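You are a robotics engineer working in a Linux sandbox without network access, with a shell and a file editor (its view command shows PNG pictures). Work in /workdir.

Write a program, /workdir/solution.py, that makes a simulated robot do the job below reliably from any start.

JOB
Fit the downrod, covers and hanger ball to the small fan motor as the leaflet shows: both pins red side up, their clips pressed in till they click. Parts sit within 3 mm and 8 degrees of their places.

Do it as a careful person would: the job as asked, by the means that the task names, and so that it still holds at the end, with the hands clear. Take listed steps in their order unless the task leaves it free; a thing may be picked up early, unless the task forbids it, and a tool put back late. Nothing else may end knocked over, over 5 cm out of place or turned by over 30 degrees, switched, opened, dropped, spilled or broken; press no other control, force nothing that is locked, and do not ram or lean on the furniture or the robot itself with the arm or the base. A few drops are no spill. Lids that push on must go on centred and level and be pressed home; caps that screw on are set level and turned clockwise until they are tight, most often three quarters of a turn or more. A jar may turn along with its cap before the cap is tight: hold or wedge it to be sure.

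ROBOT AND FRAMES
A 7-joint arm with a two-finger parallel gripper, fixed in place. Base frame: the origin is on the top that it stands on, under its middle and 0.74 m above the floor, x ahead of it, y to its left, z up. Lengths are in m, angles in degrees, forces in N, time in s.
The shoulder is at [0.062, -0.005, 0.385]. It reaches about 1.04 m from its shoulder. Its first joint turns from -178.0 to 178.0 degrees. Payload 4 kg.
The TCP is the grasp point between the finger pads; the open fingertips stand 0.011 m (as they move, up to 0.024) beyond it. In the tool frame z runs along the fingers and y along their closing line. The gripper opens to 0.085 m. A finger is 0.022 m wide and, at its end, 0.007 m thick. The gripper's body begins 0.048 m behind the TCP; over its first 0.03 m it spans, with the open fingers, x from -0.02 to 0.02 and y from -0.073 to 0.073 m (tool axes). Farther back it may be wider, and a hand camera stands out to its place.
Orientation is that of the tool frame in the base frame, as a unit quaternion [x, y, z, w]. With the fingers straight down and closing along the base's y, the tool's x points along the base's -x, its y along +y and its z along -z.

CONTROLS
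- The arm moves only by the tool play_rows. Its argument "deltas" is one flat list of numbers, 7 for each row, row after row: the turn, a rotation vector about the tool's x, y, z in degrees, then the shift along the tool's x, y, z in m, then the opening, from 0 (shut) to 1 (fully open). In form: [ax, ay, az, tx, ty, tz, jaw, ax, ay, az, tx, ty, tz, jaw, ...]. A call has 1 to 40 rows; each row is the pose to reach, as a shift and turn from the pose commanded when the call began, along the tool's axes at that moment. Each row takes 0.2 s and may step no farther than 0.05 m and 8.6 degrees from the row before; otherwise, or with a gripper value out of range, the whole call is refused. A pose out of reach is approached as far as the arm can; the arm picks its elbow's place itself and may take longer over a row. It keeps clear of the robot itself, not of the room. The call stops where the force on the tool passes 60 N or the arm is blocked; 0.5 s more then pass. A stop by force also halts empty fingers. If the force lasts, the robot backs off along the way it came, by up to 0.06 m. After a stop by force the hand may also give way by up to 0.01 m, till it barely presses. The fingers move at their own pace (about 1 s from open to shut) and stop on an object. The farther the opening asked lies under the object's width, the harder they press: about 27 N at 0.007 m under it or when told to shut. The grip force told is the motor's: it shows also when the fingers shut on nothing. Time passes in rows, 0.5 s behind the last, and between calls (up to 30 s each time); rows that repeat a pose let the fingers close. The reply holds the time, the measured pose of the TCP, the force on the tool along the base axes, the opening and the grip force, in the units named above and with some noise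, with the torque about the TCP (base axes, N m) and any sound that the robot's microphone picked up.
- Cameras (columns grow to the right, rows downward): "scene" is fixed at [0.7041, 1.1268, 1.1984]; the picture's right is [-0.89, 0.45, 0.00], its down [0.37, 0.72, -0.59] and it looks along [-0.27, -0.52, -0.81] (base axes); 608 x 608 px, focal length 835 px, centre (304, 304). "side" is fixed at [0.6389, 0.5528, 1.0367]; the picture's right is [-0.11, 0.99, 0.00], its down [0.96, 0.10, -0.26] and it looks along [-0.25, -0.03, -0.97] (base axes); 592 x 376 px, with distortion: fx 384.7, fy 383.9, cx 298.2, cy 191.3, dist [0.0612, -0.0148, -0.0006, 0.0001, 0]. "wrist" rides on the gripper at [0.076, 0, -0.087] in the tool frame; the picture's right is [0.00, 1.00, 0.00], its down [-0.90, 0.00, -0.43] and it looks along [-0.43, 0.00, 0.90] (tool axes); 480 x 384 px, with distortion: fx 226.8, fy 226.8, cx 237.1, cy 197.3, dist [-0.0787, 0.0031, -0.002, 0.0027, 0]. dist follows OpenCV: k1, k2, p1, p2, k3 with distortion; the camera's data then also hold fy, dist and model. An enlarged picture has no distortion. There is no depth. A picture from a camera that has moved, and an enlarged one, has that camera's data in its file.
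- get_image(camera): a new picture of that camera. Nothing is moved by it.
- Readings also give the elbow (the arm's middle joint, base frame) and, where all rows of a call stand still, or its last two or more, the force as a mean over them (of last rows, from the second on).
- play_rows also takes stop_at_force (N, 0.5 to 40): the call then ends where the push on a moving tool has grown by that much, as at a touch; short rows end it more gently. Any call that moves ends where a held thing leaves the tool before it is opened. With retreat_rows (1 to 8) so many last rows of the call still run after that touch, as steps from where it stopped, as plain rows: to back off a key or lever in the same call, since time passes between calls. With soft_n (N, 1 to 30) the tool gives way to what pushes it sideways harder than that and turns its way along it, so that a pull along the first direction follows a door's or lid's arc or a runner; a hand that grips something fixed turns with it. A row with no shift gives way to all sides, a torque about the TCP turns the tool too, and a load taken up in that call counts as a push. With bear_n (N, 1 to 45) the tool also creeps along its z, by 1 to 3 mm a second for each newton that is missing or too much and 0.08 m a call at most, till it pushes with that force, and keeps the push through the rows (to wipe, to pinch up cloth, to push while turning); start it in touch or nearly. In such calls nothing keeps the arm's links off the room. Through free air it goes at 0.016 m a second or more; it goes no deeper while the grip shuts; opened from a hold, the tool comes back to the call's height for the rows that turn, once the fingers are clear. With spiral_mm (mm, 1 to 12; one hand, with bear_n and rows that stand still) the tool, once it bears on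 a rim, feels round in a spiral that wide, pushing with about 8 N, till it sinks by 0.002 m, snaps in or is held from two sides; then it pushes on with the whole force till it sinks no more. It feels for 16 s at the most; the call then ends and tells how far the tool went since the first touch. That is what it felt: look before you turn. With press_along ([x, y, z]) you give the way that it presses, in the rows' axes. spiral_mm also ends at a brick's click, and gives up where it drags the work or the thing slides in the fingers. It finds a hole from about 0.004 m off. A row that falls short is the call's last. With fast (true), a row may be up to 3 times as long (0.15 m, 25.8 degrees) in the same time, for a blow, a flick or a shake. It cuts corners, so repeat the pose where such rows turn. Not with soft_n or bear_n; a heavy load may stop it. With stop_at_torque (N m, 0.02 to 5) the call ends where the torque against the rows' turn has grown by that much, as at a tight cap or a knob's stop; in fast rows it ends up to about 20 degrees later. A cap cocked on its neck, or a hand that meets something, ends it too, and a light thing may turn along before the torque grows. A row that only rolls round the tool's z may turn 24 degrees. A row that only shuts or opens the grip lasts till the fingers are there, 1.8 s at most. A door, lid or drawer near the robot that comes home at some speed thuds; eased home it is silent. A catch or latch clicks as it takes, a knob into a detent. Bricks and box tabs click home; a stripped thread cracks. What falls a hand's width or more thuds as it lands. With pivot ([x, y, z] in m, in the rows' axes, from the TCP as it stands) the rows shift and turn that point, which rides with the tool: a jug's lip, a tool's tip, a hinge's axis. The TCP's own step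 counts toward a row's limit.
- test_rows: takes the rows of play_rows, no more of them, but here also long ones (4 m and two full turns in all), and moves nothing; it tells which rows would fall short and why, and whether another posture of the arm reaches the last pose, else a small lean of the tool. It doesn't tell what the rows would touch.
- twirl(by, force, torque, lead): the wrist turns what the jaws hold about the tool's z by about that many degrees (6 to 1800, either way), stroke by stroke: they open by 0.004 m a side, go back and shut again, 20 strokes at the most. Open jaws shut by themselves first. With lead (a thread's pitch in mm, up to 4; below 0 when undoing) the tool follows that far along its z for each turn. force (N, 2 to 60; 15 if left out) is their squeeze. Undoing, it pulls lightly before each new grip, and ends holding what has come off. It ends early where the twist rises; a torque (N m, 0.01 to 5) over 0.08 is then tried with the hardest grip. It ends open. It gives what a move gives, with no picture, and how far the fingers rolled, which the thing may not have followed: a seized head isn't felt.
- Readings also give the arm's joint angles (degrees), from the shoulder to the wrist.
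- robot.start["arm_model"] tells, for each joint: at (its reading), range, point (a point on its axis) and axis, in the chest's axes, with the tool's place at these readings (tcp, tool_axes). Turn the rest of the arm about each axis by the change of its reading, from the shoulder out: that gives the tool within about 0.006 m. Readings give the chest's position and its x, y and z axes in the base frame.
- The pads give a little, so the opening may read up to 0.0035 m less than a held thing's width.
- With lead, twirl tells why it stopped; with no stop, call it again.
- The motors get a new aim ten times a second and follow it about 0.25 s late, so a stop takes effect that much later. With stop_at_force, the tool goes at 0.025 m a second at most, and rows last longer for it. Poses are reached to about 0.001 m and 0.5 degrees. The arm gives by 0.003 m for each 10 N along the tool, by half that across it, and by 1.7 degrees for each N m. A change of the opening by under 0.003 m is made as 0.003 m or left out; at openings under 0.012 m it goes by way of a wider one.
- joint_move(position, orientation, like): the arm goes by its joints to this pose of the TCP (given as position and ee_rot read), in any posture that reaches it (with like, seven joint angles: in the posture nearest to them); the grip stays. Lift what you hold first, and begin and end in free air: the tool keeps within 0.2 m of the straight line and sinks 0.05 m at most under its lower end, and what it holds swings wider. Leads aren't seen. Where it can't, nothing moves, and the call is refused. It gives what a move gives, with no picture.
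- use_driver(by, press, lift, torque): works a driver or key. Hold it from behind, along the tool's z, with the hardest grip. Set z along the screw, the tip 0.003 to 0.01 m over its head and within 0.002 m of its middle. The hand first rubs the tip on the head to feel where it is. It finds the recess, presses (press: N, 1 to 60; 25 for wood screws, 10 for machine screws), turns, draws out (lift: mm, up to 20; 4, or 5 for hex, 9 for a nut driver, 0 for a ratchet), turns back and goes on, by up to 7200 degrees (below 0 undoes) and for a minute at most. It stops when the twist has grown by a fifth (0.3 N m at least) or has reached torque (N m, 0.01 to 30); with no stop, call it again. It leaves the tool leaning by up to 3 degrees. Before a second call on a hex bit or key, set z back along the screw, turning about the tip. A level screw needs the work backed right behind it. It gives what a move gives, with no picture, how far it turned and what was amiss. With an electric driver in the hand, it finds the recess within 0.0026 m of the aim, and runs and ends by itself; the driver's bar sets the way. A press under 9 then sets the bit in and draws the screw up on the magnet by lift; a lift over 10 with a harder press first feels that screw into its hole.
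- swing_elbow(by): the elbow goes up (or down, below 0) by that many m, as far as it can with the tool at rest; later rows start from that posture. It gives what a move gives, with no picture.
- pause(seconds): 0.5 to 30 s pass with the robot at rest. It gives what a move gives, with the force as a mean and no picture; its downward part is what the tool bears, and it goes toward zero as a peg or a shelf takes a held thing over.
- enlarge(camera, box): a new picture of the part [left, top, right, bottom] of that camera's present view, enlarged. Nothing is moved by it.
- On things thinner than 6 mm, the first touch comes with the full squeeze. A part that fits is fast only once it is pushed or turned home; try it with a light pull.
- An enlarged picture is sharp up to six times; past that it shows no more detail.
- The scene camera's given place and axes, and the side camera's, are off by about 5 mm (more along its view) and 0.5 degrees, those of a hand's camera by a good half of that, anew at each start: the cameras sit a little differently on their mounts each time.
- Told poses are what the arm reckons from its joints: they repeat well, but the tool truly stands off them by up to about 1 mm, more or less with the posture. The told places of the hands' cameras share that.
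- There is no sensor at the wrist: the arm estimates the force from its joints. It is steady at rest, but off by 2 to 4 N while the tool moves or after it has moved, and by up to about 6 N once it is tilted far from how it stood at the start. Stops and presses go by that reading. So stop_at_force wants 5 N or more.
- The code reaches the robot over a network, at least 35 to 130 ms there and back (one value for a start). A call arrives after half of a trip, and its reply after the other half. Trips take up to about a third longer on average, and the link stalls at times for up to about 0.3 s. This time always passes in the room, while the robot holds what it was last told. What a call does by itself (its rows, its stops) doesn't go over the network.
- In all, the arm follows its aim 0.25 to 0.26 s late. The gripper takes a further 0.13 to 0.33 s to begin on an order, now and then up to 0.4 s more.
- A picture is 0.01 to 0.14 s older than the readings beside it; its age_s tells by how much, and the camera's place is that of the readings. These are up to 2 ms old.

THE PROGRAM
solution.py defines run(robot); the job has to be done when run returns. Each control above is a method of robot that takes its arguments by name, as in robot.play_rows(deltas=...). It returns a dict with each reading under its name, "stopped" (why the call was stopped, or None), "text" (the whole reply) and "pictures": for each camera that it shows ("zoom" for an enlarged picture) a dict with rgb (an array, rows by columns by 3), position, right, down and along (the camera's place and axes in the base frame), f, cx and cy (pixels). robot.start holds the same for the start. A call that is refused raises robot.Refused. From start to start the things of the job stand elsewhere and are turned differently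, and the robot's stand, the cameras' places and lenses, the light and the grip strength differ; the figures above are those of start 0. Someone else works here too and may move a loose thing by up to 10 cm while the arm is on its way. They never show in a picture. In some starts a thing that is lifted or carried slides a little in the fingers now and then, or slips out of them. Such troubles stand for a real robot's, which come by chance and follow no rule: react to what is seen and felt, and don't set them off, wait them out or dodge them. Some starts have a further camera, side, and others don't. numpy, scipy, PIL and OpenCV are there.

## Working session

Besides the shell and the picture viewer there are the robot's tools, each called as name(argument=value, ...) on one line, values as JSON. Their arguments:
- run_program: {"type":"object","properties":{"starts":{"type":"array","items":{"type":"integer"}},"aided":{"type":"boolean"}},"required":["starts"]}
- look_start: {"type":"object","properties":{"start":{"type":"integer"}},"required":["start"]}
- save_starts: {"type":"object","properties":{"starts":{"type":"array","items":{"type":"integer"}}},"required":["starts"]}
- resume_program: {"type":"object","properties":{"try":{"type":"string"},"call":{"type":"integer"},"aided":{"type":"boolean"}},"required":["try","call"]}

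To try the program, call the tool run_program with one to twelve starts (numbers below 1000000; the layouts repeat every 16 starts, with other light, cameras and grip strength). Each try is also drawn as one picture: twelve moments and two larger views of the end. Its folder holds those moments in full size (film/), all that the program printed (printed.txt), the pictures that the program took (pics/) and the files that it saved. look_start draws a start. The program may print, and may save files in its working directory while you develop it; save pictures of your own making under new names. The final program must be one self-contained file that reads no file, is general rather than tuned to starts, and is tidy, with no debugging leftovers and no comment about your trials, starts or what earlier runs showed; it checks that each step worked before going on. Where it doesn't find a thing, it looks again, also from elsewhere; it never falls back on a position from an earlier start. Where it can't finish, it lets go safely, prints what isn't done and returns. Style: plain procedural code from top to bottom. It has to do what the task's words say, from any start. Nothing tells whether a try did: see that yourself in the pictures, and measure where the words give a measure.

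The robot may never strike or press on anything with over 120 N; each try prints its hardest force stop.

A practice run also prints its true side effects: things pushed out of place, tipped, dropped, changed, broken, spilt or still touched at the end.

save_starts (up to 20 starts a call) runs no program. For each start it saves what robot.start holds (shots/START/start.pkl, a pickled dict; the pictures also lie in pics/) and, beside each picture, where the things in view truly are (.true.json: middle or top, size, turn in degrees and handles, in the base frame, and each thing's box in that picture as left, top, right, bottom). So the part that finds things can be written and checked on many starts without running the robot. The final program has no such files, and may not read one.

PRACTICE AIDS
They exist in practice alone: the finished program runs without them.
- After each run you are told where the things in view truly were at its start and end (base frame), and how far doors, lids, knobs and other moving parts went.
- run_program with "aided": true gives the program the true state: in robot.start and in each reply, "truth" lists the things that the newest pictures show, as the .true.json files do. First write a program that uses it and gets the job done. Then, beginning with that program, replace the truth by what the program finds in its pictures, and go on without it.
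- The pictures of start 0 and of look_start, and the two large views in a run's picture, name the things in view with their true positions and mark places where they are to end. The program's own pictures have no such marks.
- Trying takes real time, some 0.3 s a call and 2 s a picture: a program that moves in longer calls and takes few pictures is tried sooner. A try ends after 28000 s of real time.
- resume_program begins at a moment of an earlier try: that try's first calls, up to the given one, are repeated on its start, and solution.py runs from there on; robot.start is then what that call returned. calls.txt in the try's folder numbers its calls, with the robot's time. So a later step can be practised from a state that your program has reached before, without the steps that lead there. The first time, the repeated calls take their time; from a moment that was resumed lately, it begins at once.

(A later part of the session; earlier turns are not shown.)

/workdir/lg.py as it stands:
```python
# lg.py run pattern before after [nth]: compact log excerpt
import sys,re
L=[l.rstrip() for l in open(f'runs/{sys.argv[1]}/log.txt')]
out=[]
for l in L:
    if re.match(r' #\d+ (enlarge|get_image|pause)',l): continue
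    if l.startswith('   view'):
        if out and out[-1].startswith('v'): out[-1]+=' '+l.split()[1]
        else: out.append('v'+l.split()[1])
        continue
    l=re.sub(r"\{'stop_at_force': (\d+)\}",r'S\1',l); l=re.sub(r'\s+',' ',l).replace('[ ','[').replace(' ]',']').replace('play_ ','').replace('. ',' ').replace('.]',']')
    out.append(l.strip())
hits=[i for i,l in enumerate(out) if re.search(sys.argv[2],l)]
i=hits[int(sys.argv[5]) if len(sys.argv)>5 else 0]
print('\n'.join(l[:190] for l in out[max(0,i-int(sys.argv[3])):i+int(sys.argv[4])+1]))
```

```bash
cd /workdir && cat t/trace.py t/mock.py t/full.py t/resume.py dev.py edit.py build.sh; ls t; du -sh runs; df -h /workdir
```

```text
# ======== development tracing
import pickle, time, traceback
np.set_printoptions(precision=1, suppress=True, linewidth=200)
_log = [None]; _n = [0]; _t0 = time.time()
def log(*a):
    if _log[0] is None: _log[0] = open('log.txt', 'a', buffering=1)
    print(*a, file=_log[0])
def pose_text(T):
    return '%s %s' % (np.round(T[:3, 3], 1), np.round(Rotation.from_matrix(T[:3, :3]).as_euler('ZYX', degrees=True), 1))
def in_kit(T):
    return inverse(kit()) @ T if 'motor' in things else T
class Traced:
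    def __init__(s, robot): s.r = robot; s.start = robot.start; s.Refused = robot.Refused; s.n = 0
    def __getattr__(s, name):
        def call(**k):
            extra = {a: b for a, b in k.items() if a not in ('deltas', 'position', 'orientation', 'like')}
            try: r = getattr(s.r, name)(**k)
            except s.Refused as e:
                log('  REFUSED', name, e, np.round(k.get('like', 0))); raise
            s.n += 1
            if 'position' in r:
                T = shift(1000 * np.array(r['position'])); T[:3, :3] = Rotation.from_quat(r['ee_rot']).as_matrix()
                known = ('stopped', 'text', 't', 'position', 'ee_rot', 'force', 'wrist_torque', 'width', 'grasp_force', 'joint angles', 'elbow', "joints allow a turn about the tool's z of", 'chest position', 'chest axes', 'truth', 'pictures')
                log(' #%d' % s.n, name[:5], extra or '', 't', r['t'], pose_text(in_kit(T)), 'F', in_kit(np.eye(4))[:3, :3] @ r['force'], 'w', round(r['width'] * 1000, 1), ('STOP ' + r['stopped'][11:50]) if r['stopped'] else '', {a: b for a, b in r.items() if a not in known and a != 'mean force' and not a.startswith('stopped')} or '', np.round(r['joint angles']).astype(int) if name == 'joint_move' else '')
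            else: log(' #%d' % s.n, name, k.get('camera', r['text'][:200]))
            if 'truth' in r: rig['truth'] = r['truth']
            return r
        return call
_make_view = make_view
def make_view(picture, camera):
    v = _make_view(picture, camera); _n[0] += 1; v['id'] = _n[0]
    with open('view%03d.pkl' % _n[0], 'wb') as f:
        pickle.dump(dict(picture={k: (cv2.imencode('.png', np.asarray(x).astype(np.uint8))[1] if k == 'rgb' else x) for k, x in picture.items()}, camera=camera, joints=rig['joints'], arm=rig['arm'], tool=rig['tool'], width=rig['width'], mount=rig['mount'], drift=rig['drift'], call=getattr(rig['robot'], 'n', 0),
                         lens={k: l['T'] for k, l in rig['lens'].items()}, things={k: (t['T'], t['held']) for k, t in things.items()}, truth=rig.get('truth')), f)
    log('   view', _n[0], camera)
    return v

def checkpoint(label):
    n = rig['robot'].n
    state = dict(rig={k: v for k, v in rig.items() if k != 'robot' and not isinstance(k, tuple)}, things={k: {a: b for a, b in t.items() if a != 'shape'} for k, t in things.items()}, n=n, view=_n[0])
    pickle.dump(state, open('state%03d.pkl' % n, 'wb')); log('==== checkpoint', label, 'call', n)
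def restore(robot, run, n):
    state = pickle.load(open('/workdir/runs/%s/state%03d.pkl' % (run, n), 'rb'))
    rig.clear(); things.clear(); rig.update(state['rig'], robot=Traced(robot)); rig['robot'].n = state['n']; _n[0] = state['view']
    for k, t in state['things'].items(): things[k] = dict(t, shape=SHAPES[k.split()[-1]])
    log('restored', run, n, 'off by', np.array(robot.start['position']) * 1000 - rig['tool'][:3, 3] if 'position' in robot.start else '')

def _wrap(name, after):
    f = globals()[name]
    def g(*a, **k):
        t = time.process_time(); before = {n: th['T'] for n, th in things.items()}
        r = f(*a, **k); after(r, before, time.process_time() - t, *a, **k); return r
    globals()[name] = g
_last = {}
_wrap('fit', lambda r, b, t, *a, **k: _last.update(found=r.round(2).tolist()))
_wrap('best_fit', lambda r, b, t, *a, **k: _last.update(q=np.round(r, 2).tolist(), all=_last.get('all', []) + [round(r[0], 2)]))
_wrap('tint', lambda r, b, t, *a, **k: _last.update(tints=_last.get('tints', []) + [round(r, 2)]))
def _obs(r, before, t, point, size, free, fixed=()):
    log('OBSERVE', 'ok' if r else 'BAD', free, list(fixed), _last['q'], _last['found'][:2], 'drift', pose_text(rig['drift'])); _last.clear()
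    for n in free:
        m = ''
        if n in SEATS and SEATS[n][0] in things and misfit(n)[1] < 40: m = 'misfit %s' % np.round(misfit(n), 1)
        log('     ', n, 'change', pose_text(inverse(before[n]) @ things[n]['T']), 'now', pose_text(in_kit(pose_of(n))), m)
_wrap('observe', _obs)
def _rec(r, before, t, name, T):
    q = np.array(_last['all'][-len(_last['tints']):]) * (0.4 + 0.6 * np.array(_last['tints'])); k = np.argmax(q)
    log('RECOGNISE', name, r, 'q %.2f' % q[k], 'tint', _last['tints'][k], pose_text(in_kit(things[name]['T'] if r else T)), np.round(100 * q).astype(int) if len(q) > 1 else ''); _last.clear()
_wrap('recognise', _rec)
def _plan(r, before, t, name, goals, relay=True):
    log('PLAN', name, 'cpu %.0f' % t, None if r is None else (pose_text(r[0]['T']), 'cost %.0f' % r[0]['cost'], 'place ' + pose_text(in_kit(r[2])) if r[2] is not None else 'direct'))
_wrap('plan_taking', _plan)
_wrap('calibrate', lambda *a: log('CALIBRATE', _last['found'], pose_text(rig['lens']['wrist']['T'])))
_wrap('calibrate_scene_camera', lambda *a: log('SCENE', _last['found'], pose_text(rig['lens']['scene']['T'])))
_wrap('survey', lambda *a: checkpoint('survey'))
def _done(r, b, t, name):
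    log('DONE', name, np.round(misfit(name), 1), pose_text(in_kit(pose_of(name)))); rig['done'] = rig.get('done', []) + [name]; checkpoint(name)
_wrap('fit_part', _done)
def _announce(name):
    f = globals()[name]
    def g(*a, **k):
        log('>>', name, *[x for x in a if isinstance(x, (str, float, int))]); return f(*a, **k)
    globals()[name] = g
for _f in ('pick', 'lift', 'lay_down', 'bring_in', 'slide_home', 'click_home', 'let_go', 'free_hand', 'find_hole', 'press_down', 'roll_upright', 'stand_tall', 'search'): _announce(_f)
def _trouble(self, *a): log('TROUBLE', *a); Exception.__init__(self, *a)
Trouble.__init__ = _trouble
# kinematic dry run of the whole job on true layouts: perfect vision, joint_move always follows `like`
import sys,time,core
from dev import *
class Mock:
    class Refused(Exception): pass
    def reply(s,T,q,w=None):
        s.T,s.q=T,q
        return {'position':T[:3,3]/1000,'ee_rot':Rotation.from_matrix(T[:3,:3]).as_quat(),'width':s.w/1000,'joint angles':q,'force':[0,0,0],'stopped':None,'heard':'snap'}
    def joint_move(s,position,like,orientation):
        T=shift(np.array(position)*1000); T[:3,:3]=Rotation.from_quat(orientation).as_matrix(); q=np.array(like)
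        P=[chain(x)[0] for x in np.linspace(s.q,q,12)]
        s.notes.append((max(p[2,3] for p in P),max(p[2,2] for p in P),np.abs(q-s.q).max(),held(),np.round(q).astype(int)))
        return s.reply(T,q)
    def play_rows(s,deltas,**k):
        T0,q=s.T,s.q
        for r in np.reshape(deltas,(-1,7)):
            T=T0@shift(r[3:6]*1000)@turn(r[:3]); q2=settle_near(T,q)
            if q2 is None or beyond_range(q2,-0.5).any(): s.bad.append((s.step,None if q2 is None else np.round(q2).astype(int)))
            q=q if q2 is None else q2
        s.w=max(r[6]*85,s.hold)
        return s.reply(T,q)
    def pause(s,seconds): return s.reply(s.T,s.q)
core.observe=lambda *a,**k: True
_pick=core.pick
def pick(name,way):
    m=rig['robot']; m.hold=way['width']; return _pick(name,way)
core.pick=pick
def click_home(name): push(name,0,5); things[name]['clicked']=True
core.click_home=click_home
for n in map(int,sys.argv[1:]):
    world(n); m=Mock(); m.T,m.q,m.w,m.hold,m.notes,m.bad=rig['tool'],rig['joints'],85,0,[],[]; rig['robot']=m
    for a,b in (('pin 1','lower pin'),('pin 2','upper pin'),('clip 1','lower clip'),('clip 2','upper clip')): things[b]=things.pop(a)
    t=time.process_time(); print('layout',n)
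    try:
        m.step='over'; over(-230,-50)
        for name in SEATS:
            m.step=name; m.notes=[]; fit_part(name)
            for z,up,dq,h,q in m.notes:
                if up>-0.35 or dq>200 or (h and z>400): print('   ',name,'held' if h else 'free','z %.0f up %.2f dq %.0f'%(z,up,dq),q)
    except Trouble as e: print('   FAILED',name,e)
    seen=set(); print('   bad',[b for b in m.bad if not (b[0] in seen or seen.add(b[0]))],'cpu %.0f'%(time.process_time()-t),flush=True)
_run = run
def run(robot):
    try: _run(Traced(robot))
    except Exception:
        log(traceback.format_exc()); print(traceback.format_exc()[-400:])
    log('END real', int(time.time() - _t0))
def run(robot):
    restore(robot, *open('/workdir/resume.txt').read().split()[:1], int(open('/workdir/resume.txt').read().split()[1]))
    try:
        for name in SEATS:
            if name not in rig.get('done', []): fit_part(name)
    except Exception:
        log(traceback.format_exc()); print(traceback.format_exc()[-400:])
import json,numpy as np,cv2
from PIL import Image
def load(path):
    c=json.load(open(path[:-4]+'.json')); c={k:(np.array(v) if isinstance(v,list) else v) for k,v in c.items()}
    c['rgb']=np.array(Image.open(path).convert('RGB')); return c
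def pr(c,P):
    d=np.array(P)-c['position']; z=d@c['along']
    return np.stack([c['f']*(d@c['right'])/z+c['cx']-.5,c['f']*(d@c['down'])/z+c['cy']-.5],-1)
def rect(c,O,ex,ey,xr,yr,res=0.1,grid=5,shift=(0,0)):
    """rectified picture on a plane, mm grid"""
    xs=np.arange(xr[0],xr[1],res); ys=np.arange(yr[1],yr[0],-res)
    X,Y=np.meshgrid(xs,ys); P=np.array(O)+(X[...,None]*np.array(ex)+Y[...,None]*np.array(ey))/1000
    uv=(pr(c,P)+shift).astype(np.float32); im=cv2.remap(c['rgb'],uv[...,0],uv[...,1],cv2.INTER_CUBIC)
    ov=im.copy()
    for x in range(int(np.ceil(xr[0]/grid))*grid,int(xr[1]),grid):
        u=int(round((x-xr[0])/res)); cv2.line(ov,(u,0),(u,len(ys)),(0,255,255),1); 
    for y in range(int(np.ceil(yr[0]/grid))*grid,int(yr[1]),grid):
        v=int(round((yr[1]-y)/res)); cv2.line(ov,(0,v),(len(xs),v),(0,255,255),1)
    im=cv2.addWeighted(im,.75,ov,.25,0)
    for x in range(int(np.ceil(xr[0]/grid))*grid,int(xr[1]),grid): cv2.putText(im,str(x),(int((x-xr[0])/res)+1,10),0,.35,(255,0,255))
    for y in range(int(np.ceil(yr[0]/grid))*grid,int(yr[1]),grid): cv2.putText(im,str(y),(0,int((yr[1]-y)/res)-1),0,.35,(255,0,255))
    return im
def tile(ims,cols,out):
    h=max(i.shape[0] for i in ims);w=max(i.shape[1] for i in ims)
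    W=np.zeros((h*((len(ims)+cols-1)//cols),w*cols,3),np.uint8)
    for k,i in enumerate(ims): W[(k//cols)*h:(k//cols)*h+i.shape[0],(k%cols)*w:(k%cols)*w+i.shape[1]]=i
    Image.fromarray(W).save(out)
import pickle,core
from core import *
np.set_printoptions(precision=2,suppress=True,linewidth=200)
def lenses(): return dict(wrist=estimate(np.eye(4),[3,3,4,.3,.3,.3]),scene=estimate(np.eye(4),[5,5,10,.5,.5,.5]))
def view(run,n,lens=None):
    d=pickle.load(open(f'runs/{run}/view{n:03d}.pkl','rb')); p=d['picture']; p['rgb']=cv2.imdecode(p['rgb'],1)
    if lens is None:
        lens=lenses()
        for k in lens: lens[k]['T']=d['lens'][k]
    if 'arm' not in rig: set_up(types.SimpleNamespace(start=pickle.load(open('shots/0/start.pkl','rb'))))
    if 'arm' in d: rig['arm']=d['arm']
    rig['joints']=d['joints'] if 'joints' in d else (postures(d['tool'],np.zeros(7)) or [np.zeros(7)])[0]
    rig.update(tool=d['tool'],width=d['width'],mount=d['mount'],lens=lens,drift=d.get('drift',np.eye(4)))
    v=make_view(p,d['camera']); v.update(id=n,things=d['things'],truth=d['truth'],call=d['call'],reading=d['tool']); return v
def draw(v,bodies=(),scale=1,others=(),text='',crop=None):
    im=cv2.resize(v['rgb'],None,fx=scale,fy=scale,interpolation=cv2.INTER_CUBIC if scale>1 else cv2.INTER_AREA)
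    for b in bodies:
        P,T=outline(v,b,[o for o in others if o is not b])
        for u in (project(v,carry(placed(b,v),P))+.5)*scale-.5: im[min(int(round(u[1])),im.shape[0]-1),min(int(round(u[0])),im.shape[1]-1)]=(255,0,255)
    if crop: im=np.ascontiguousarray(im[int(crop[1]*scale):int(crop[3]*scale),int(crop[0]*scale):int(crop[2]*scale)])
    cv2.putText(im,f"{v.get('id','')} {text}",(2,12),0,.45,(0,255,255)); return im
def pt(T): return '%s %s'%(np.round(T[:3,3],2),np.round(Rotation.from_matrix(T[:3,:3]).as_euler('ZYX',degrees=True),2))
from scipy.spatial import cKDTree
from scipy.optimize import least_squares
def refine(pairs,unknowns,par,rebuild,reaches=(6,4,3,2),others=(),psig=2.0):
    """joint fit of poses and shape parameters; rebuild(par) resets the bodies' shapes"""
    keys=list(par); p00=np.array([par[k] for k in keys],float)
    for reach in reaches:
        rebuild(par); obs=[]; pairs=[(v,b) for v,b in pairs if len(outline(v,b,[o for o in others if o is not b])[0])>3]
        for v,b in pairs:
            P,T=outline(v,b,[o for o in others if o is not b]); px,n=pixels_and_normals(v,b,P,T); o,c=nearest_edges(v,px,n,reach)
            obs.append((P,T,px+o[:,None]*n,n,np.sqrt(c)))
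        T0=[u['T'].copy() for u in unknowns]; last=[None]
        def res(x):
            if last[0] is None or np.any(last[0]!=x[:len(keys)]):
                par.update(zip(keys,x)); rebuild(par); last[0]=x[:len(keys)].copy()
            out=[(x[:len(keys)]-p00)/psig]
            for i,u in enumerate(unknowns):
                d=x[len(keys)+6*i:][:6]; u['T']=T0[i]@shift(d[:3])@turn(d[3:]); E=inverse(u['prior'])@u['T']; out.append(np.r_[E[:3,3],turn_vector(E)]/u['spread'])
            for (v,b),(P,T,t,n,c) in zip(pairs,obs):
                Q,U=edges_from(b['shape'],carry(inverse(placed(b,v)),eye_pose(v)[:3,3]))
                j=cKDTree(np.c_[Q,3*U]).query(np.c_[P,3*T])[1]
                Q=Q[j]+U[j]*np.sum((P-Q[j])*U[j],1)[:,None]
                r=np.sum((project(v,carry(placed(b,v),Q))-t)*n,1); s=0.4*reach
                out.append(c*r/np.sqrt(1+(r/s)**2))
            return np.concatenate(out)
        x=np.r_[[par[k] for k in keys],np.zeros(6*len(unknowns))]
        for it in range(3):
            r=res(x); J=np.array([(res(x+0.004*e)-r)/0.004 for e in np.eye(len(x))]).T
            d=np.linalg.lstsq(J,-r,rcond=None)[0]
            x=min((x+a*d for a in (0,.1,.3,.6,1)),key=lambda y:np.sum(res(y)**2))
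        res(x)
    print({k:round(float(v),2) for k,v in par.items()},np.array([support(v,b,others) for v,b in pairs]))

import types,glob
def truth_of(n):
    tr={}
    for f in sorted(glob.glob(f'shots/{n}/pics/*.true.json')):
        for t in json.load(open(f))['things']: tr[(t['name'],tuple(t['centre']))]=t
    return list(tr.values())
def true_things(tr):
    out={}
    rod=[t for t in tr if 'short' in t['name']][0]
    K=shift(rod['centre'][0]*1000,rod['centre'][1]*1000,0)@turn(Z,rod['yaw']-25)@shift(-175,-65,0)
    for n in ('motor','board','holders'): out[n]=estimate(K,[1,1,.4,.05,.05,.3],SHAPES[n])
    k=0
    for t in tr:
        n=t['name'].split()[-1].replace('downrod','rod'); T=shift(np.array(t['centre'])*1000)@turn(Z,t['yaw'])
        if n=='pin':
            k+=1; R=turn(Y,-t['tilt']) if t['tilt']<60 else turn(Y,-5)@turn(X,90)
            out['pin %d'%k]=estimate(T@R@shift(16,0,0),[1]*6,SHAPES['pin'])
        elif n in ('rod','cover','ring','canopy','ball'):
            if t['tilt']>2: T=shift(T[:3,3])@turn(K[:3,0],t['tilt'])
            out[n]=estimate(T@shift(0,0,-SHAPES[n]['bound'][0][2]),[1]*6,SHAPES[n])
    for i,(x,y) in enumerate(CLIP_BLOCKS): out['clip %d'%(i+1)]=estimate(K@shift(x,y-3.5,13.2)@turn(X,1.),[1]*6,SHAPES['clip'])
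    return out
def world(n):
    st=pickle.load(open(f'shots/{n}/start.pkl','rb')); set_up(types.SimpleNamespace(start=st)); things.update(true_things(truth_of(n))); return st
def state(run,n):
    s=pickle.load(open(f'runs/{run}/state{n:03d}.pkl','rb')); rig.clear(); things.clear(); rig.update(s['rig'])
    for k,t in s['things'].items(): things[k]=dict(t,shape=SHAPES[k.split()[-1]])
def sub(path, a, b, n=1):
    path='/workdir/src/'+path if '/' not in path else path
    s=open(path).read(); assert s.count(a)==1 or (n==0 and s.count(a)), (path,s.count(a),a); open(path,'w').write(s.replace(a,b))
def redef(path, name, text):
    """replace a top-level function"""
    import re
    path='/workdir/src/'+path; s=open(path).read()
    m=re.search(r'^def %s\(.*?(?=^\S|\Z)'%name, s, re.S|re.M); 
    a=s.index('def %s('%name); m=re.compile(r'\n(?=\S)').search(s,a+4); b=m.end() if m else len(s)
    open(path,'w').write(s[:a]+(text.strip('\n')+('\n\n\n' if m else '\n') if text else '')+s[b:])
#!/bin/bash
# build.sh [test.py]: concatenates src into solution.py (with dev tracing and a test's run() if given); always refreshes core.py
cd /workdir; cat src/*.py > core.py
if [ -n "$1" ]; then cat core.py t/trace.py $1 > solution.py; else cp core.py solution.py; fi
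python3 -m py_compile solution.py
b1.py
c1.py
c2.py
cal1.py
cal2.py
cams.py
cap.py
clipsum.py
col1.py
collect.py
collect2.py
collect3.py
crop.py
dbg1.py
dbg2.py
dbg3.py
fit1.py
fit2.py
fit3.py
fit4.py
full.py
hold.py
kit1.py
lens.pkl
mech.py
mock.py
plan1.py
plan2.py
r1.py
r2.py
resume.py
scan1.py
trace.py
3.6G	runs
Filesystem      Size  Used Avail Use% Mounted on
/dev/vda        252G  5.1G   77G   7% /
```

```bash
cd /workdir; ls runs | tail -30; ls runs/016_start119 | grep -v view; grep -h "DONE.*clip" runs/016_*/log.txt; grep -h "OBSERVE" runs/016_start119/log.txt | cut -c1-150 | head -90
```

```text
013_start5
013_start7
013_start8
014_start11
014_start4
014_start9
015_start101
015_start102
015_start103
015_start104
015_start106
015_start108
015_start109
015_start111
015_start96
015_start97
015_start98
015_start99
016_start112
016_start113
016_start114
016_start115
016_start117
016_start119
016_start120
016_start122
016_start124
016_start125
016_start126
016_start127
calls.txt
film
film.png
log.txt
pics
printed.txt
solution.py
state050.pkl
state088.pkl
state164.pkl
state230.pkl
state267.pkl
state308.pkl
state349.pkl
state398.pkl
state446.pkl
state510.pkl
DONE lower clip [0.  0.4 1.3] [-20.2  -0.2  96.2] [-1.1  0.2 -0.6]
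DONE lower clip [-0.9  1.4  1.3] [-18.7   1.6  95.9] [-0.7  0.4 -1.2]
DONE lower clip [-0.1  0.3  3.5] [-20.2  -0.1  95.9] [3.5 0.1 0.3]
DONE upper clip [-0.1  2.4  5.6] [-20.7   3.2 216.2] [-1.7 -1.2  5.7]
DONE lower clip [-0.   0.2  0.6] [-20.3  -0.   96.5] [-0.6 -0.1 -0.1]
DONE upper clip [0.3 0.5 5.5] [-20.7   1.8 216.5] [-5.6 -1.7  1.3]
DONE lower clip [-7.1  0.6  1.7] [-19.1   0.9  89.3] [0.5 0.5 1.5]
DONE upper clip [0.2 1.1 4.1] [-20.3   0.6 217.1] [-5.3  0.8  1.7]
DONE lower clip [0.5 0.7 3.9] [-20.1  -0.4  97. ] [-0.2 -1.4 -3.7]
DONE upper clip [-0.4  0.4  5. ] [-20.9  -0.6 215.8] [-1.3  1.1  3.1]
OBSERVE ok ['rod'] [] [0.93] [[0.97, 0.82], [0.89, 0.98]] drift [-0.4  0.4  0.2] [-0. -0. -0.]
OBSERVE ok ['rod'] [] [0.94] [[0.96, 0.82], [0.91, 0.78]] drift [-0.7  0.5  0.2] [-0.  -0.1 -0. ]
OBSERVE ok ['rod'] [] [0.95] [[0.99, 0.62], [0.92, 0.78]] drift [-1.   0.6  0.4] [-0.  -0.1 -0. ]
OBSERVE ok ['rod'] ['motor'] [0.91, 0.8] [[0.86, 0.62], [0.96, 0.56]] drift [-1.   0.3  0.2] [-0.  -0.1  0. ]
OBSERVE ok ['rod'] ['motor'] [0.94, 0.81] [[0.9, 0.62], [0.97, 0.55]] drift [-1.1  0.2  0.5] [-0.  -0.1  0. ]
OBSERVE ok ['rod'] ['motor'] [0.94, 0.79] [[0.91, 0.62], [0.97, 0.56]] drift [-1.1  0.4  0.8] [ 0.  -0.1  0.1]
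OBSERVE ok ['rod'] ['motor'] [0.93, 0.81] [[0.89, 0.47], [0.97, 0.37]] drift [-1.2  0.4  0.7] [ 0.  -0.   0.1]
OBSERVE ok ['rod'] ['motor'] [0.91, 0.79] [[0.84, 0.85], [0.96, 0.8]] drift [-0.9  0.4  0.9] [ 0.  -0.   0.1]
OBSERVE ok ['lower pin'] [] [0.88] [[0.82, 1.0], [0.94, 1.0]] drift [-0.2  0.3 -0.1] [ 0. -0. -0.]
OBSERVE ok ['lower pin'] [] [0.88] [[0.83, 1.0], [0.92, 0.93]] drift [-0.2  0.3 -0.1] [ 0. -0. -0.]
OBSERVE ok ['lower pin'] [] [0.79] [[0.8, 1.0], [0.77, 0.63]] drift [-0.2  0.4 -0.1] [ 0. -0. -0.]
OBSERVE ok ['lower pin'] [] [0.83] [[0.8, 1.0], [0.85, 0.52]] drift [-0.4 -0.1  0.2] [-0.  0. -0.]
OBSERVE ok ['lower pin'] [] [0.9] [[0.86, 1.0], [0.93, 1.0]] drift [-0.3 -0.  -0.1] [-0. -0. -0.]
OBSERVE ok ['lower pin'] [] [0.88] [[0.84, 1.0], [0.92, 1.0]] drift [-0.2  0.   0. ] [-0. -0. -0.]
OBSERVE ok ['lower pin'] [] [0.87] [[0.83, 1.0], [0.91, 0.81]] drift [-0.3  0.1  0. ] [-0. -0. -0.]
OBSERVE ok ['lower pin'] [] [0.88] [[0.84, 0.94], [0.91, 0.8]] drift [-0.4  0.1  0.1] [-0. -0. -0.]
OBSERVE ok ['lower pin', 'rod'] ['motor'] [0.89, 0.95, 0.7] [[0.81, 0.95], [0.97, 0.5]] drift [-0.5  0.5 -0.7] [ 0.  -0.1 -0. ]
OBSERVE ok ['lower pin', 'rod'] ['motor'] [0.89, 0.95, 0.67] [[0.82, 0.95], [0.96, 0.48]] drift [-0.5  0.4 -0.5] [ 0.1 -0.1  0. ]
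OBSERVE ok ['lower pin', 'rod'] ['motor'] [0.89, 0.95, 0.64] [[0.8, 0.95], [0.97, 0.48]] drift [-0.4  0.8 -0.4] [ 0.1 -0.1  0. ]
OBSERVE ok ['lower pin', 'rod'] ['motor'] [0.89, 0.9, 0.74] [[0.81, 0.79], [0.97, 0.21]] drift [-1.   0.7 -0.1] [ 0. -0.  0.]
OBSERVE ok ['lower pin', 'rod'] ['motor'] [0.86, 0.89, 0.74] [[0.52, 0.7], [0.96, 0.05]] drift [-0.8  0.4  0.1] [ 0.1 -0.1  0. ]
OBSERVE ok ['lower pin', 'rod'] ['motor'] [0.89, 0.94, 0.74] [[0.85, 0.66], [0.95, 0.14]] drift [-0.8  0.5 -0.2] [ 0.1 -0.1  0. ]
OBSERVE ok ['lower pin', 'rod'] ['motor'] [0.83, 0.94, 0.77] [[0.78, 0.66], [0.89, 0.79]] drift [-0.8  0.3  0.2] [ 0.  -0.1  0.1]
OBSERVE ok ['lower clip'] [] [0.95] [[0.94, 0.78], [0.95, 0.78]] drift [-0.4  0.5 -0.1] [-0. -0. -0.]
OBSERVE ok ['lower clip'] [] [0.93] [[0.92, 0.78], [0.94, 0.78]] drift [-0.1 -0.4 -0.1] [ 0. -0.  0.]
OBSERVE ok ['lower clip'] [] [0.93] [[0.95, 0.78], [0.91, 0.78]] drift [-0.1 -0.4 -0.1] [ 0. -0.  0.]
OBSERVE ok ['lower clip'] [] [0.82] [[0.68, 0.94], [0.93, 0.9]] drift [-0.1 -0.5 -0.1] [-0. -0.  0.]
OBSERVE ok ['lower clip', 'lower pin', 'rod'] ['motor'] [0.83, 0.88, 0.9, 0.78] [[0.78, 0.93], [0.88, 0.9]] drift [-0.9  0.1 -0.5] [ 0.1 -0.  -0.1]
OBSERVE ok ['lower clip', 'lower pin', 'rod'] ['motor'] [0.85, 0.82, 0.97, 0.78] [[0.76, 0.97], [0.93, 0.85]] drift [-1.1  0.4  0.4] [ 0. -0. -0.]
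OBSERVE ok ['lower clip', 'lower pin', 'rod'] ['motor'] [0.86, 0.85, 0.97, 0.81] [[0.74, 1.0], [0.96, 0.84]] drift [-1.6  0.4  0.8] [ 0.  -0.1  0. ]
OBSERVE ok ['lower clip', 'lower pin', 'rod'] ['motor'] [0.89, 0.89, 0.97, 0.82] [[0.8, 1.0], [0.97, 0.81]] drift [-1.5  0.6  1.1] [-0.  -0.1  0.1]
OBSERVE ok ['lower clip', 'lower pin', 'rod'] ['motor'] [0.88, 0.86, 0.97, 0.69] [[0.78, 0.88], [0.97, 0.44]] drift [-1.1  0.5  1.3] [-0.  -0.1  0.1]
OBSERVE ok ['lower clip', 'lower pin', 'rod'] ['motor'] [0.84, 0.76, 0.98, 0.72] [[0.72, 0.86], [0.96, 0.31]] drift [-0.9  0.4  1.5] [-0.  -0.1  0.1]
OBSERVE ok ['lower clip', 'lower pin', 'rod'] ['motor'] [0.88, 0.9, 0.97, 0.69] [[0.87, 0.66], [0.9, 0.37]] drift [-1.1  0.5  0.9] [-0.  -0.1  0.1]
OBSERVE ok ['cover'] [] [0.84] [[0.81, 0.71], [0.86, 1.0]] drift [-0.2  0.3 -0.2] [-0. -0. -0.]
OBSERVE ok ['cover'] [] [0.86] [[0.83, 0.67], [0.89, 1.0]] drift [-0.4  0.4  0.2] [ 0. -0. -0.]
OBSERVE ok ['cover'] [] [0.87] [[0.85, 0.57], [0.89, 1.0]] drift [-0.6  0.6  0.4] [ 0. -0.  0.]
OBSERVE ok ['cover', 'rod'] ['motor'] [0.82, 0.79, 0.82] [[0.79, 0.57], [0.85, 1.0]] drift [-1.4 -0.1 -1.3] [ 0.  -0.2  0. ]
OBSERVE ok ['cover', 'rod'] ['motor'] [0.83, 0.82, 0.75] [[0.79, 0.57], [0.86, 1.0]] drift [-2.4 -0.2 -2.2] [ 0.  -0.3  0. ]
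OBSERVE ok ['cover', 'rod'] ['motor'] [0.8, 0.92, 0.0] [[0.79, 0.09], [0.8, 0.98]] drift [-2.8 -0.5 -1.5] [ 0.  -0.3  0. ]
OBSERVE ok ['cover', 'rod'] ['motor'] [0.72, 0.92, 0.0] [[0.66, 0.33], [0.78, 1.0]] drift [-2.  -0.  -1.8] [ 0.  -0.3  0. ]
OBSERVE ok ['ring'] [] [0.9] [[0.89, 0.65], [0.9, 0.77]] drift [ 0.2 -0.2 -0.2] [0. 0. 0.]
OBSERVE ok ['ring'] [] [0.87] [[0.86, 0.65], [0.87, 0.77]] drift [ 0.3 -0.3 -0.2] [0. 0. 0.]
OBSERVE ok ['ring'] [] [0.83] [[0.81, 0.65], [0.86, 0.69]] drift [ 0.3 -0.3 -0.2] [0. 0. 0.]
OBSERVE ok ['ring', 'cover', 'rod'] [] [0.9, 0.71, 0.93] [[0.91, 0.65], [0.9, 0.67]] drift [-1.   0.5 -0.1] [-0.  -0.  -0.1]
OBSERVE ok ['ring', 'cover', 'rod'] [] [0.9, 0.74, 0.95] [[0.9, 0.65], [0.91, 0.68]] drift [-2.1  0.5 -0.5] [-0.1 -0.2 -0.2]
OBSERVE ok ['ring', 'cover', 'rod'] [] [0.87, 0.68, 0.93] [[0.89, 0.55], [0.86, 0.55]] drift [-1.9 -0.  -0.7] [-0.1 -0.2 -0.1]
OBSERVE ok ['ring', 'cover', 'rod'] [] [0.84, 0.82, 0.75] [[0.89, 0.1], [0.83, 0.43]] drift [-1.7 -0.2 -1. ] [-0.2 -0.3 -0.2]
OBSERVE ok ['ring', 'cover', 'rod'] [] [0.93, 0.74, 0.89] [[0.9, 0.32], [0.97, 0.48]] drift [-1.5 -0.4 -0.8] [-0.1 -0.2 -0.1]
OBSERVE ok ['canopy'] [] [0.78] [[0.86, 0.72], [0.68, 0.77]] drift [-0.4 -0.2 -0.5] [-0. -0.  0.]
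OBSERVE ok ['canopy'] [] [0.78] [[0.86, 0.67], [0.68, 0.55]] drift [-0.4 -0.2 -0.5] [ 0. -0.  0.]
OBSERVE ok ['canopy'] [] [0.84] [[0.93, 0.63], [0.73, 0.51]] drift [-0.6 -0.5 -0.6] [-0.  -0.  -0.1]
OBSERVE ok ['canopy', 'cover', 'rod'] [] [0.78, 0.69, 0.85] [[0.89, 0.65], [0.66, 0.78]] drift [-1.  -0.1 -0.1] [-0.  -0.   0.1]
OBSERVE ok ['canopy', 'cover', 'rod'] [] [0.79, 0.72, 0.9] [[0.9, 0.65], [0.65, 0.78]] drift [-1.2  0.3 -0.2] [-0.  -0.   0.2]
OBSERVE ok ['canopy', 'cover', 'rod'] [] [0.78, 0.76, 0.88] [[0.86, 0.58], [0.7, 0.77]] drift [-1.4  0.6 -0.1] [-0.  -0.   0.2]
OBSERVE ok ['canopy', 'cover', 'rod'] [] [0.82, 0.72, 0.92] [[0.86, 0.5], [0.78, 0.74]] drift [-1.4  0.3  0.3] [-0.  -0.1  0.2]
OBSERVE ok ['canopy', 'cover', 'rod'] [] [0.8, 0.77, 0.92] [[0.82, 0.57], [0.77, 0.77]] drift [-1.6  0.3  0.1] [-0.  -0.1  0.2]
OBSERVE ok ['ball'] [] [0.85] [[0.83, 1.0], [0.88, 1.0]] drift [-0.1  0.1  0.2] [-0. -0.  0.]
OBSERVE ok ['ball'] [] [0.87] [[0.87, 1.0], [0.86, 1.0]] drift [-0.1  0.   0.4] [-0. -0.  0.]
OBSERVE ok ['ball'] [] [0.88] [[0.88, 1.0], [0.88, 1.0]] drift [-0.2  0.   0.6] [-0. -0.  0.]
OBSERVE ok ['ball', 'rod'] [] [0.85, 0.87] [[0.81, 1.0], [0.89, 0.89]] drift [-0.9 -0.1  0.2] [ 0.  -0.1 -0. ]
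OBSERVE ok ['ball', 'rod'] [] [0.86, 0.87] [[0.86, 1.0], [0.87, 0.9]] drift [-1.  -0.2  0.2] [ 0.  -0.1  0. ]
OBSERVE ok ['ball', 'rod'] [] [0.87, 0.89] [[0.86, 1.0], [0.88, 0.89]] drift [-1.2 -0.2  0.2] [ 0.  -0.1 -0. ]
OBSERVE ok ['ball', 'rod'] [] [0.87, 0.85] [[0.85, 1.0], [0.89, 0.9]] drift [-1.1 -0.3  0.1] [ 0.  -0.1 -0. ]
OBSERVE ok ['ball', 'rod'] [] [0.87, 0.88] [[0.85, 1.0], [0.89, 0.9]] drift [-0.9 -0.2  0. ] [ 0.  -0.1 -0. ]
OBSERVE ok ['ball', 'rod'] [] [0.87, 0.91] [[0.88, 1.0], [0.86, 0.92]] drift [-1.1 -0.3 -0. ] [ 0.  -0.1 -0. ]
OBSERVE ok ['ball', 'rod'] [] [0.91, 0.87] [[0.89, 1.0], [0.94, 1.0]] drift [-1.  -0.4  0.3] [ 0.  -0.1 -0. ]
OBSERVE ok ['upper pin'] [] [0.9] [[0.92, 1.0], [0.88, 1.0]] drift [-0.2 -0.4 -0.2] [-0. -0.  0.]
OBSERVE ok ['upper pin'] [] [0.89] [[0.84, 1.0], [0.94, 0.65]] drift [-0.2 -0.5 -0.2] [-0. -0.  0.]
OBSERVE ok ['upper pin'] [] [0.87] [[0.84, 1.0], [0.89, 0.56]] drift [-0.3 -0.5 -0.2] [ 0. -0.  0.]
OBSERVE ok ['upper pin', 'ball', 'rod'] [] [0.75, 0.89, 0.93] [[0.85, 1.0], [0.6, 0.56]] drift [-0.3 -0.2 -0.6] [ 0. -0.  0.]
OBSERVE ok ['upper pin', 'ball', 'rod'] [] [0.73, 0.89, 0.96] [[0.86, 1.0], [0.57, 0.56]] drift [-0.1 -0.3 -0.7] [ 0. -0.  0.]
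OBSERVE ok ['upper pin', 'ball', 'rod'] [] [0.75, 0.9, 0.93] [[0.88, 1.0], [0.58, 0.56]] drift [-0.1 -0.3 -0.7] [ 0. -0.  0.]
OBSERVE ok ['upper pin', 'ball', 'rod'] [] [0.77, 0.91, 0.94] [[0.86, 0.88], [0.65, 0.31]] drift [ 0.1 -0.2 -0.6] [ 0. -0.  0.]
OBSERVE ok ['upper pin', 'ball', 'rod'] [] [0.82, 0.92, 0.93] [[0.87, 0.74], [0.7, 0.16]] drift [-0.3 -0.2 -0.5] [ 0.  -0.1  0. ]
OBSERVE ok ['upper pin', 'ball', 'rod'] [] [0.85, 0.88, 0.92] [[0.85, 0.63], [0.84, 0.2]] drift [ 0.2  0.2 -0.7] [ 0.  -0.1 -0. ]
OBSERVE ok ['upper pin', 'ball', 'rod'] [] [0.87, 0.91, 0.94] [[0.87, 0.63], [0.87, 0.77]] drift [-0.5 -0.4 -0.5] [ 0.  -0.1  0. ]
OBSERVE ok ['upper clip'] [] [0.95] [[0.96, 0.78], [0.95, 0.78]] drift [-0.3  0.5 -0.1] [-0. -0. -0.]
OBSERVE ok ['upper clip'] [] [0.88] [[0.79, 0.79], [0.95, 0.79]] drift [ 0.   0.2 -0. ] [-0.  0.  0.]
OBSERVE ok ['upper clip'] [] [0.92] [[0.93, 0.79], [0.9, 0.69]] drift [ 0.   0.2 -0. ] [-0.  0.  0.]
OBSERVE ok ['upper clip'] [] [0.8] [[0.77, 1.0], [0.82, 0.64]] drift [-0.1  0.2 -0.1] [0. 0. 0.]
OBSERVE ok ['upper clip', 'upper pin', 'ball'] [] [0.89, 0.92, 0.93] [[0.83, 1.0], [0.94, 0.73]] drift [-1.3  0.1 -0.3] [-0.  -0.1 -0. ]
OBSERVE ok ['upper clip', 'upper pin', 'ball'] [] [0.9, 0.88, 0.89] [[0.86, 1.0], [0.93, 0.73]] drift [-1.3  0.1  0.1] [ 0.  -0.1 -0. ]
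OBSERVE ok ['upper clip', 'upper pin', 'ball'] [] [0.89, 0.89, 0.9] [[0.84, 1.0], [0.94, 0.69]] drift [-1.3  0.2  0.3] [ 0.  -0.1 -0.1]
OBSERVE ok ['upper clip', 'upper pin', 'ball'] [] [0.89, 0.86, 0.91] [[0.85, 1.0], [0.93, 0.61]] drift [-1.5  0.1  0.2] [ 0.  -0.1 -0.1]
OBSERVE ok ['upper clip', 'upper pin', 'ball'] [] [0.86, 0.87, 0.88] [[0.83, 0.92], [0.88, 0.32]] drift [-1.5  0.2  0.3] [ 0.1 -0.1 -0.1]
OBSERVE ok ['upper clip', 'upper pin', 'ball'] [] [0.82, 0.89, 0.88] [[0.8, 0.87], [0.85, 0.17]] drift [-1.8  0.6  0.6] [ 0.1 -0.1 -0.1]
OBSERVE ok ['upper clip', 'upper pin', 'ball'] [] [0.91, 0.87, 0.9] [[0.83, 0.87], [0.97, 0.45]] drift [-1.7 -0.  -0.1] [ 0.  -0.1 -0.1]
```

```bash
cd /workdir && python3 lg.py 016_start122 "press_down upper" 12 45 | cut -c1-190; python3 lg.py 016_start124 "DONE upper clip" 32 1 | cut -c1-190
```

```text
upper clip change [0 -0.1 -0] [-0.2 0.1 -0.2] now [-21.7 2.2 234.7] [-1.2 -0.1 0.1] misfit [18.3 0.7 0.2]
upper pin change [0.1 0 0] [-0 -0.1 0.4] now [15.3 1.3 226.2] [-0.5 -0.1 -0.7] misfit [0 0.5 1]
ball change [0.1 -0 -0] [0 -0 -0] now [-0.5 1.6 194.6] [-1.1 -0.3 0.2] misfit [0 1.1 1.3]
#531 S8 t 779.2 [-21.9 6.2 289.1] [-90.9 -0 -179.7] F [-1.4 1.1 0.9] w 1.3
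>> click_home upper clip
>> find_hole upper clip
#532 S6 t 782.6 [-21.7 6.1 278.4] [-90.9 -0 -179.7] F [-1.7 -0.4 0.3] w 1.3
v218 219
OBSERVE ok ['upper clip', 'upper pin', 'ball'] [] [0.85, 0.81, 0.92] [[0.76, 0.92], [0.94, 0.62]] drift [-1.1 -1.4 0.3] [-0 -0.1 0]
upper clip change [-0 0.2 -0] [0.1 0.1 0.1] now [-20.9 1.4 221.2] [-1.1 0 0.2] misfit [4.8 0.4 0.4]
upper pin change [-0 0 -0] [0.2 0.1 0.4] now [15.3 1.3 226.2] [-0.4 0 -0.3] misfit [0 0.5 0.8]
ball change [-0 0 -0.1] [0.1 -0.1 0.1] now [-0.6 1.6 194.5] [-0.9 -0.3 0.2] misfit [-0 1.1 1.2]
>> press_down upper clip
#536 t 785.4 [-21.7 6.1 277.3] [-90.9 -0 -179.7] F [-1.6 0.1 0.5] w 1.3
#537 t 786.5 [-22.9 6.3 276.5] [-90.9 -0 -179.7] F [-2.2 -0.6 -1.5] w 1.3
#538 t 787.5 [-23.6 5.6 274.9] [-90.9 0.1 -179.8] F [-1.2 -1.5 -0.6] w 1.3
#539 t 788.4 [-23 5.5 274.3] [-90.9 -0 -179.7] F [-1.4 -0.6 1.3] w 1.3
#540 t 789.4 [-22.7 5.6 273.8] [-90.9 -0 -179.7] F [-1.3 -0.8 3.5] w 1.3
#541 t 790.4 [-22.5 5.4 273.6] [-90.9 -0 -179.7] F [-1.5 -0.8 3.7] w 1.3
#542 t 791.3 [-22.5 6.2 272.6] [-90.9 -0.1 -179.6] F [-2 -0.1 4.8] w 1.3 {'heard': 'snap'}
#543 t 792.3 [-21.8 6.4 273.2] [-90.9 -0 -179.7] F [-1.1 0.4 -0] w 1.3
#544 t 793.2 [-23.2 5.9 273.2] [-90.9 -0 -179.7] F [-0.6 0.6 1.2] w 1.3
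>> roll_upright upper clip
v220 221
OBSERVE ok ['upper clip', 'upper pin', 'ball'] [] [0.84, 0.85, 0.92] [[0.75, 0.82], [0.91, 0.59]] drift [-1.2 -1.9 0.7] [-0 -0.1 0]
upper clip change [0.3 -0.1 0.2] [-0.1 -0.4 -0.2] now [-21.6 1.3 215.6] [-1.2 -0.4 -0] misfit [0.2 0.2 1.6]
upper pin change [-0.4 0 0.2] [0.6 -1.8 0.1] now [14.8 1.3 226.4] [0.2 -1.8 -0.3] misfit [0.3 0.5 0.9]
ball change [0.1 -0.2 -0.2] [0.5 -1.5 0.2] now [-0.5 1.4 194.3] [-0.4 -1.8 0.4] misfit [-0.2 1 1.8]
>> let_go upper clip
#548 t 796.5 [-23.2 5.9 273.1] [-90.9 -0 -179.7] F [-0.5 0.6 1.3] w 1.3
#549 t 797.6 [-23.2 5.9 273.1] [-90.9 -0 -179.7] F [-0.6 0.6 1.3] w 1.6
#550 t 798.8 [-23.2 5.9 273.1] [-90.9 -0 -179.7] F [-0.6 0.6 1.2] w 1.6
#551 t 800.0 [-23.2 5.9 273.1] [-90.9 -0 -179.7] F [-0.5 0.6 1.2] w 1.6
#552 t 801.5 [-32.4 10.8 298.8] [-90.9 0.1 -179.5] F [-2.1 1 -0.7] w 4.3 STOP row 5: the held thing left the tool; th
v222 223
OBSERVE ok ['upper clip', 'upper pin', 'ball'] [] [0.88, 0.87, 0.9] [[0.94, 0.89], [0.82, 0.86]] drift [-1 -1.5 0.2] [-0.1 -0.1 0.1]
upper clip change [0.9 0.5 0.9] [-4.5 -1.3 1.3] now [-20.7 1.8 216.5] [-5.6 -1.7 1.3] misfit [0.3 0.5 5.5]
upper pin change [0.6 0 -0.2] [-0.3 1.4 -0.5] now [15.4 1.4 226.2] [-0.1 -0.3 -0.7] misfit [0.1 0.3 1]
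ball change [-0 0.2 0.1] [0 1.5 -0.1] now [-0.5 1.7 194.5] [-0.4 -0.3 0.2] misfit [-0.1 1.2 0.7]
DONE upper clip [0.3 0.5 5.5] [-20.7 1.8 216.5] [-5.6 -1.7 1.3]
==== checkpoint upper clip call 555
#556 t 804.5 [-32.8 11 359] [-90.9 0.1 -179.5] F [-2.1 1.2 0.2] w 4.0
END real 3141
upper pin change [0.1 0 -0] [0.1 0 0.1] now [15.8 -1.7 227] [-2.8 0.4 -1.1] misfit [0.3 0.5 2.2]
ball change [0.2 0.1 -0] [-0 -0 0] now [0 -0.5 195.3] [-4.2 -0.8 0.2] misfit [0.2 0.6 2.8]
>> press_down upper clip
#585 t 906.9 [-20.5 4.4 278.5] [-95.5 0.9 -179.3] F [-0.1 0.5 -0.1] w 1.3
#586 t 908.0 [-20.3 5 277.3] [-95.5 0.9 -179.3] F [-0.2 -0.8 -0.9] w 1.3
#587 t 909.0 [-20.6 4.5 276.4] [-95.5 0.9 -179.3] F [-1.2 -0.5 -1.1] w 1.3
#588 t 910.1 [-20.4 5.6 275.1] [-95.5 0.9 -179.3] F [-0.8 -1.1 -1.5] w 1.3
#589 t 911.3 [-19.8 4.1 274] [-95.5 0.9 -179.3] F [-0.4 0.2 0.2] w 1.3
#590 t 912.5 [-20.9 5.7 273.8] [-95.5 0.9 -179.3] F [0.4 -1.6 1.7] w 1.3
#591 t 913.8 [-19.8 4.3 273.6] [-95.5 0.9 -179.4] F [0.5 0.2 3.6] w 1.3
#592 t 915.0 [-20.8 5.5 273.3] [-95.5 1 -179.6] F [1.3 -0.8 6.2] w 1.3
#593 t 916.2 [-21.2 4.8 273.1] [-95.5 0.9 -179.7] F [1.2 -0.8 7.6] w 1.3
#594 t 917.5 [-19.3 4.6 272.5] [-95.5 0.9 -179.7] F [1.1 -0.8 7.9] w 1.3 {'heard': 'snap'}
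#595 t 918.7 [-20.5 4.5 272.6] [-95.5 1 -179.3] F [1.9 -0.5 3.1] w 1.3
#596 t 919.5 [-20.7 4.5 272.6] [-95.5 1 -179.3] F [1.8 -0.4 3.1] w 1.3
>> roll_upright upper clip
v236 237
OBSERVE ok ['upper clip', 'upper pin', 'ball'] [] [0.75, 0.87, 0.88] [[0.75, 0.8], [0.0, 0.0]] drift [-0.4 0.6 0.5] [0 -0 -0.2]
upper clip change [0.2 -0.1 -0.1] [0.5 -0.2 -0.1] now [-20.7 -0.5 215.5] [-3.4 -0.9 -0.8] misfit [-1.8 0.5 1.4]
upper pin change [-0.3 0.2 0.5] [2.1 -1.2 -0.4] now [15.5 -1.5 227.5] [-0.7 -0.8 -1.5] misfit [0.2 0.4 2.6]
ball change [0.3 -0.3 -0.7] [1.4 -1 -0.3] now [0.3 -0.9 194.6] [-2.7 -1.8 -0.1] misfit [-0.5 0.7 2.2]
>> let_go upper clip
#600 t 923.2 [-20.6 4.5 272.6] [-95.5 1 -179.3] F [2.1 -0.5 3.1] w 1.3
#601 t 924.5 [-20.6 4.5 272.6] [-95.5 1 -179.3] F [2 -0.6 2.9] w 1.3
#602 t 925.7 [-20.6 4.5 272.6] [-95.5 1 -179.3] F [2.1 -0.4 3.1] w 1.3
#603 t 926.9 [-20.6 4.5 272.6] [-95.5 1 -179.3] F [2 -0.4 3.2] w 1.3
#604 t 928.5 [-9.7 2.6 299.1] [-95.5 1 -179.6] F [-0.6 -0.6 -1.3] w 0.0 STOP row 5: the held thing left the tool; th
v238 239
OBSERVE ok ['upper clip', 'upper pin', 'ball'] [] [0.91, 0.88, 0.92] [[0.89, 0.8], [0.94, 0.45]] drift [-0.7 0.8 -0.3] [0 -0 -0.2]
upper clip change [0.4 1.1 1.7] [-1.9 1.7 2.5] now [-20.3 0.6 217.1] [-5.3 0.8 1.7] misfit [0.2 1.1 4.1]
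upper pin change [0.8 -0 -0.7] [-0.8 0.6 0.5] now [16.3 -1.5 226.9] [-1.5 -0.2 -1] misfit [-0.1 0.6 1.2]
ball change [0.1 -0.1 0.8] [1.1 1.8 0.3] now [0.4 -1 195.5] [-1.6 -0 0.2] misfit [0.4 0.8 0.2]
DONE upper clip [0.2 1.1 4.1] [-20.3 0.6 217.1] [-5.3 0.8 1.7]
==== checkpoint upper clip call 607
```

```bash
cd /workdir && for r in runs/01[456]_*; do awk -v r=$(basename $r) '/>> let_go .* clip/{f=1; printf "%s %s: ", r, $3; next} f&&/^ #/&&/play_/{match($0,/ w [0-9.]+/); s=substr($0,RSTART+3,RLENGTH-3); printf "%s%s ", s, ($0~/STOP/?"(STOP)":"")} f&&/view/{f=0; print ""}' $r/log.txt; done; grep -n CLIP_RELEASE src_015/a_head.py src_016/a_head.py; grep -n "CLIP_RELEASE =" runs/014_start11/solution.py runs/015_start96/solution.py
```

```text
014_start11 lower: 5.6 5.6 
014_start11 upper: 6.4 6.4 
014_start4 lower: 4.4 4.8 
015_start102 lower: 6.5 6.5 
015_start103 lower: 4.4 4.4 
015_start104 lower: 6.3 6.3 
015_start106 lower: 6.1 5.1 015_start109 lower: 4.4 4.8 
015_start96 lower: 5.3 5.3 
015_start97 lower: 5.6 5.6 
015_start98 lower: 5.6 6.0 
015_start99 lower: 5.1 5.1 
016_start112 lower: 1.1 1.1 1.1 1.1 4.0(STOP) 
016_start113 lower: 1.2 1.2 1.2 1.2 1.2 016_start114 lower: 1.1 1.1 1.1 1.1 0.0(STOP) 
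016_start119 lower: 1.3 1.3 1.3 1.3 5.3(STOP) 
016_start119 upper: 1.3 1.3 1.3 1.3 4.0(STOP) 
016_start122 lower: 1.3 1.3 1.3 1.3 3.6(STOP) 
016_start122 upper: 1.3 1.6 1.6 1.6 4.3(STOP) 
016_start124 lower: 1.3 1.3 1.3 1.3 0.0(STOP) 
016_start124 upper: 1.3 1.3 1.3 1.3 0.0(STOP) 
016_start125 lower: 1.2 1.2 1.2 1.2 0.9(STOP) 
016_start125 upper: 1.2 1.2 1.2 1.2 4.0(STOP) 
016_start126 lower: 1.2 1.2 1.2 1.2 1.2 src_016/a_head.py:26:CLIP_RELEASE = 4.8     # the opening that lets go of a clip beside the rod
```

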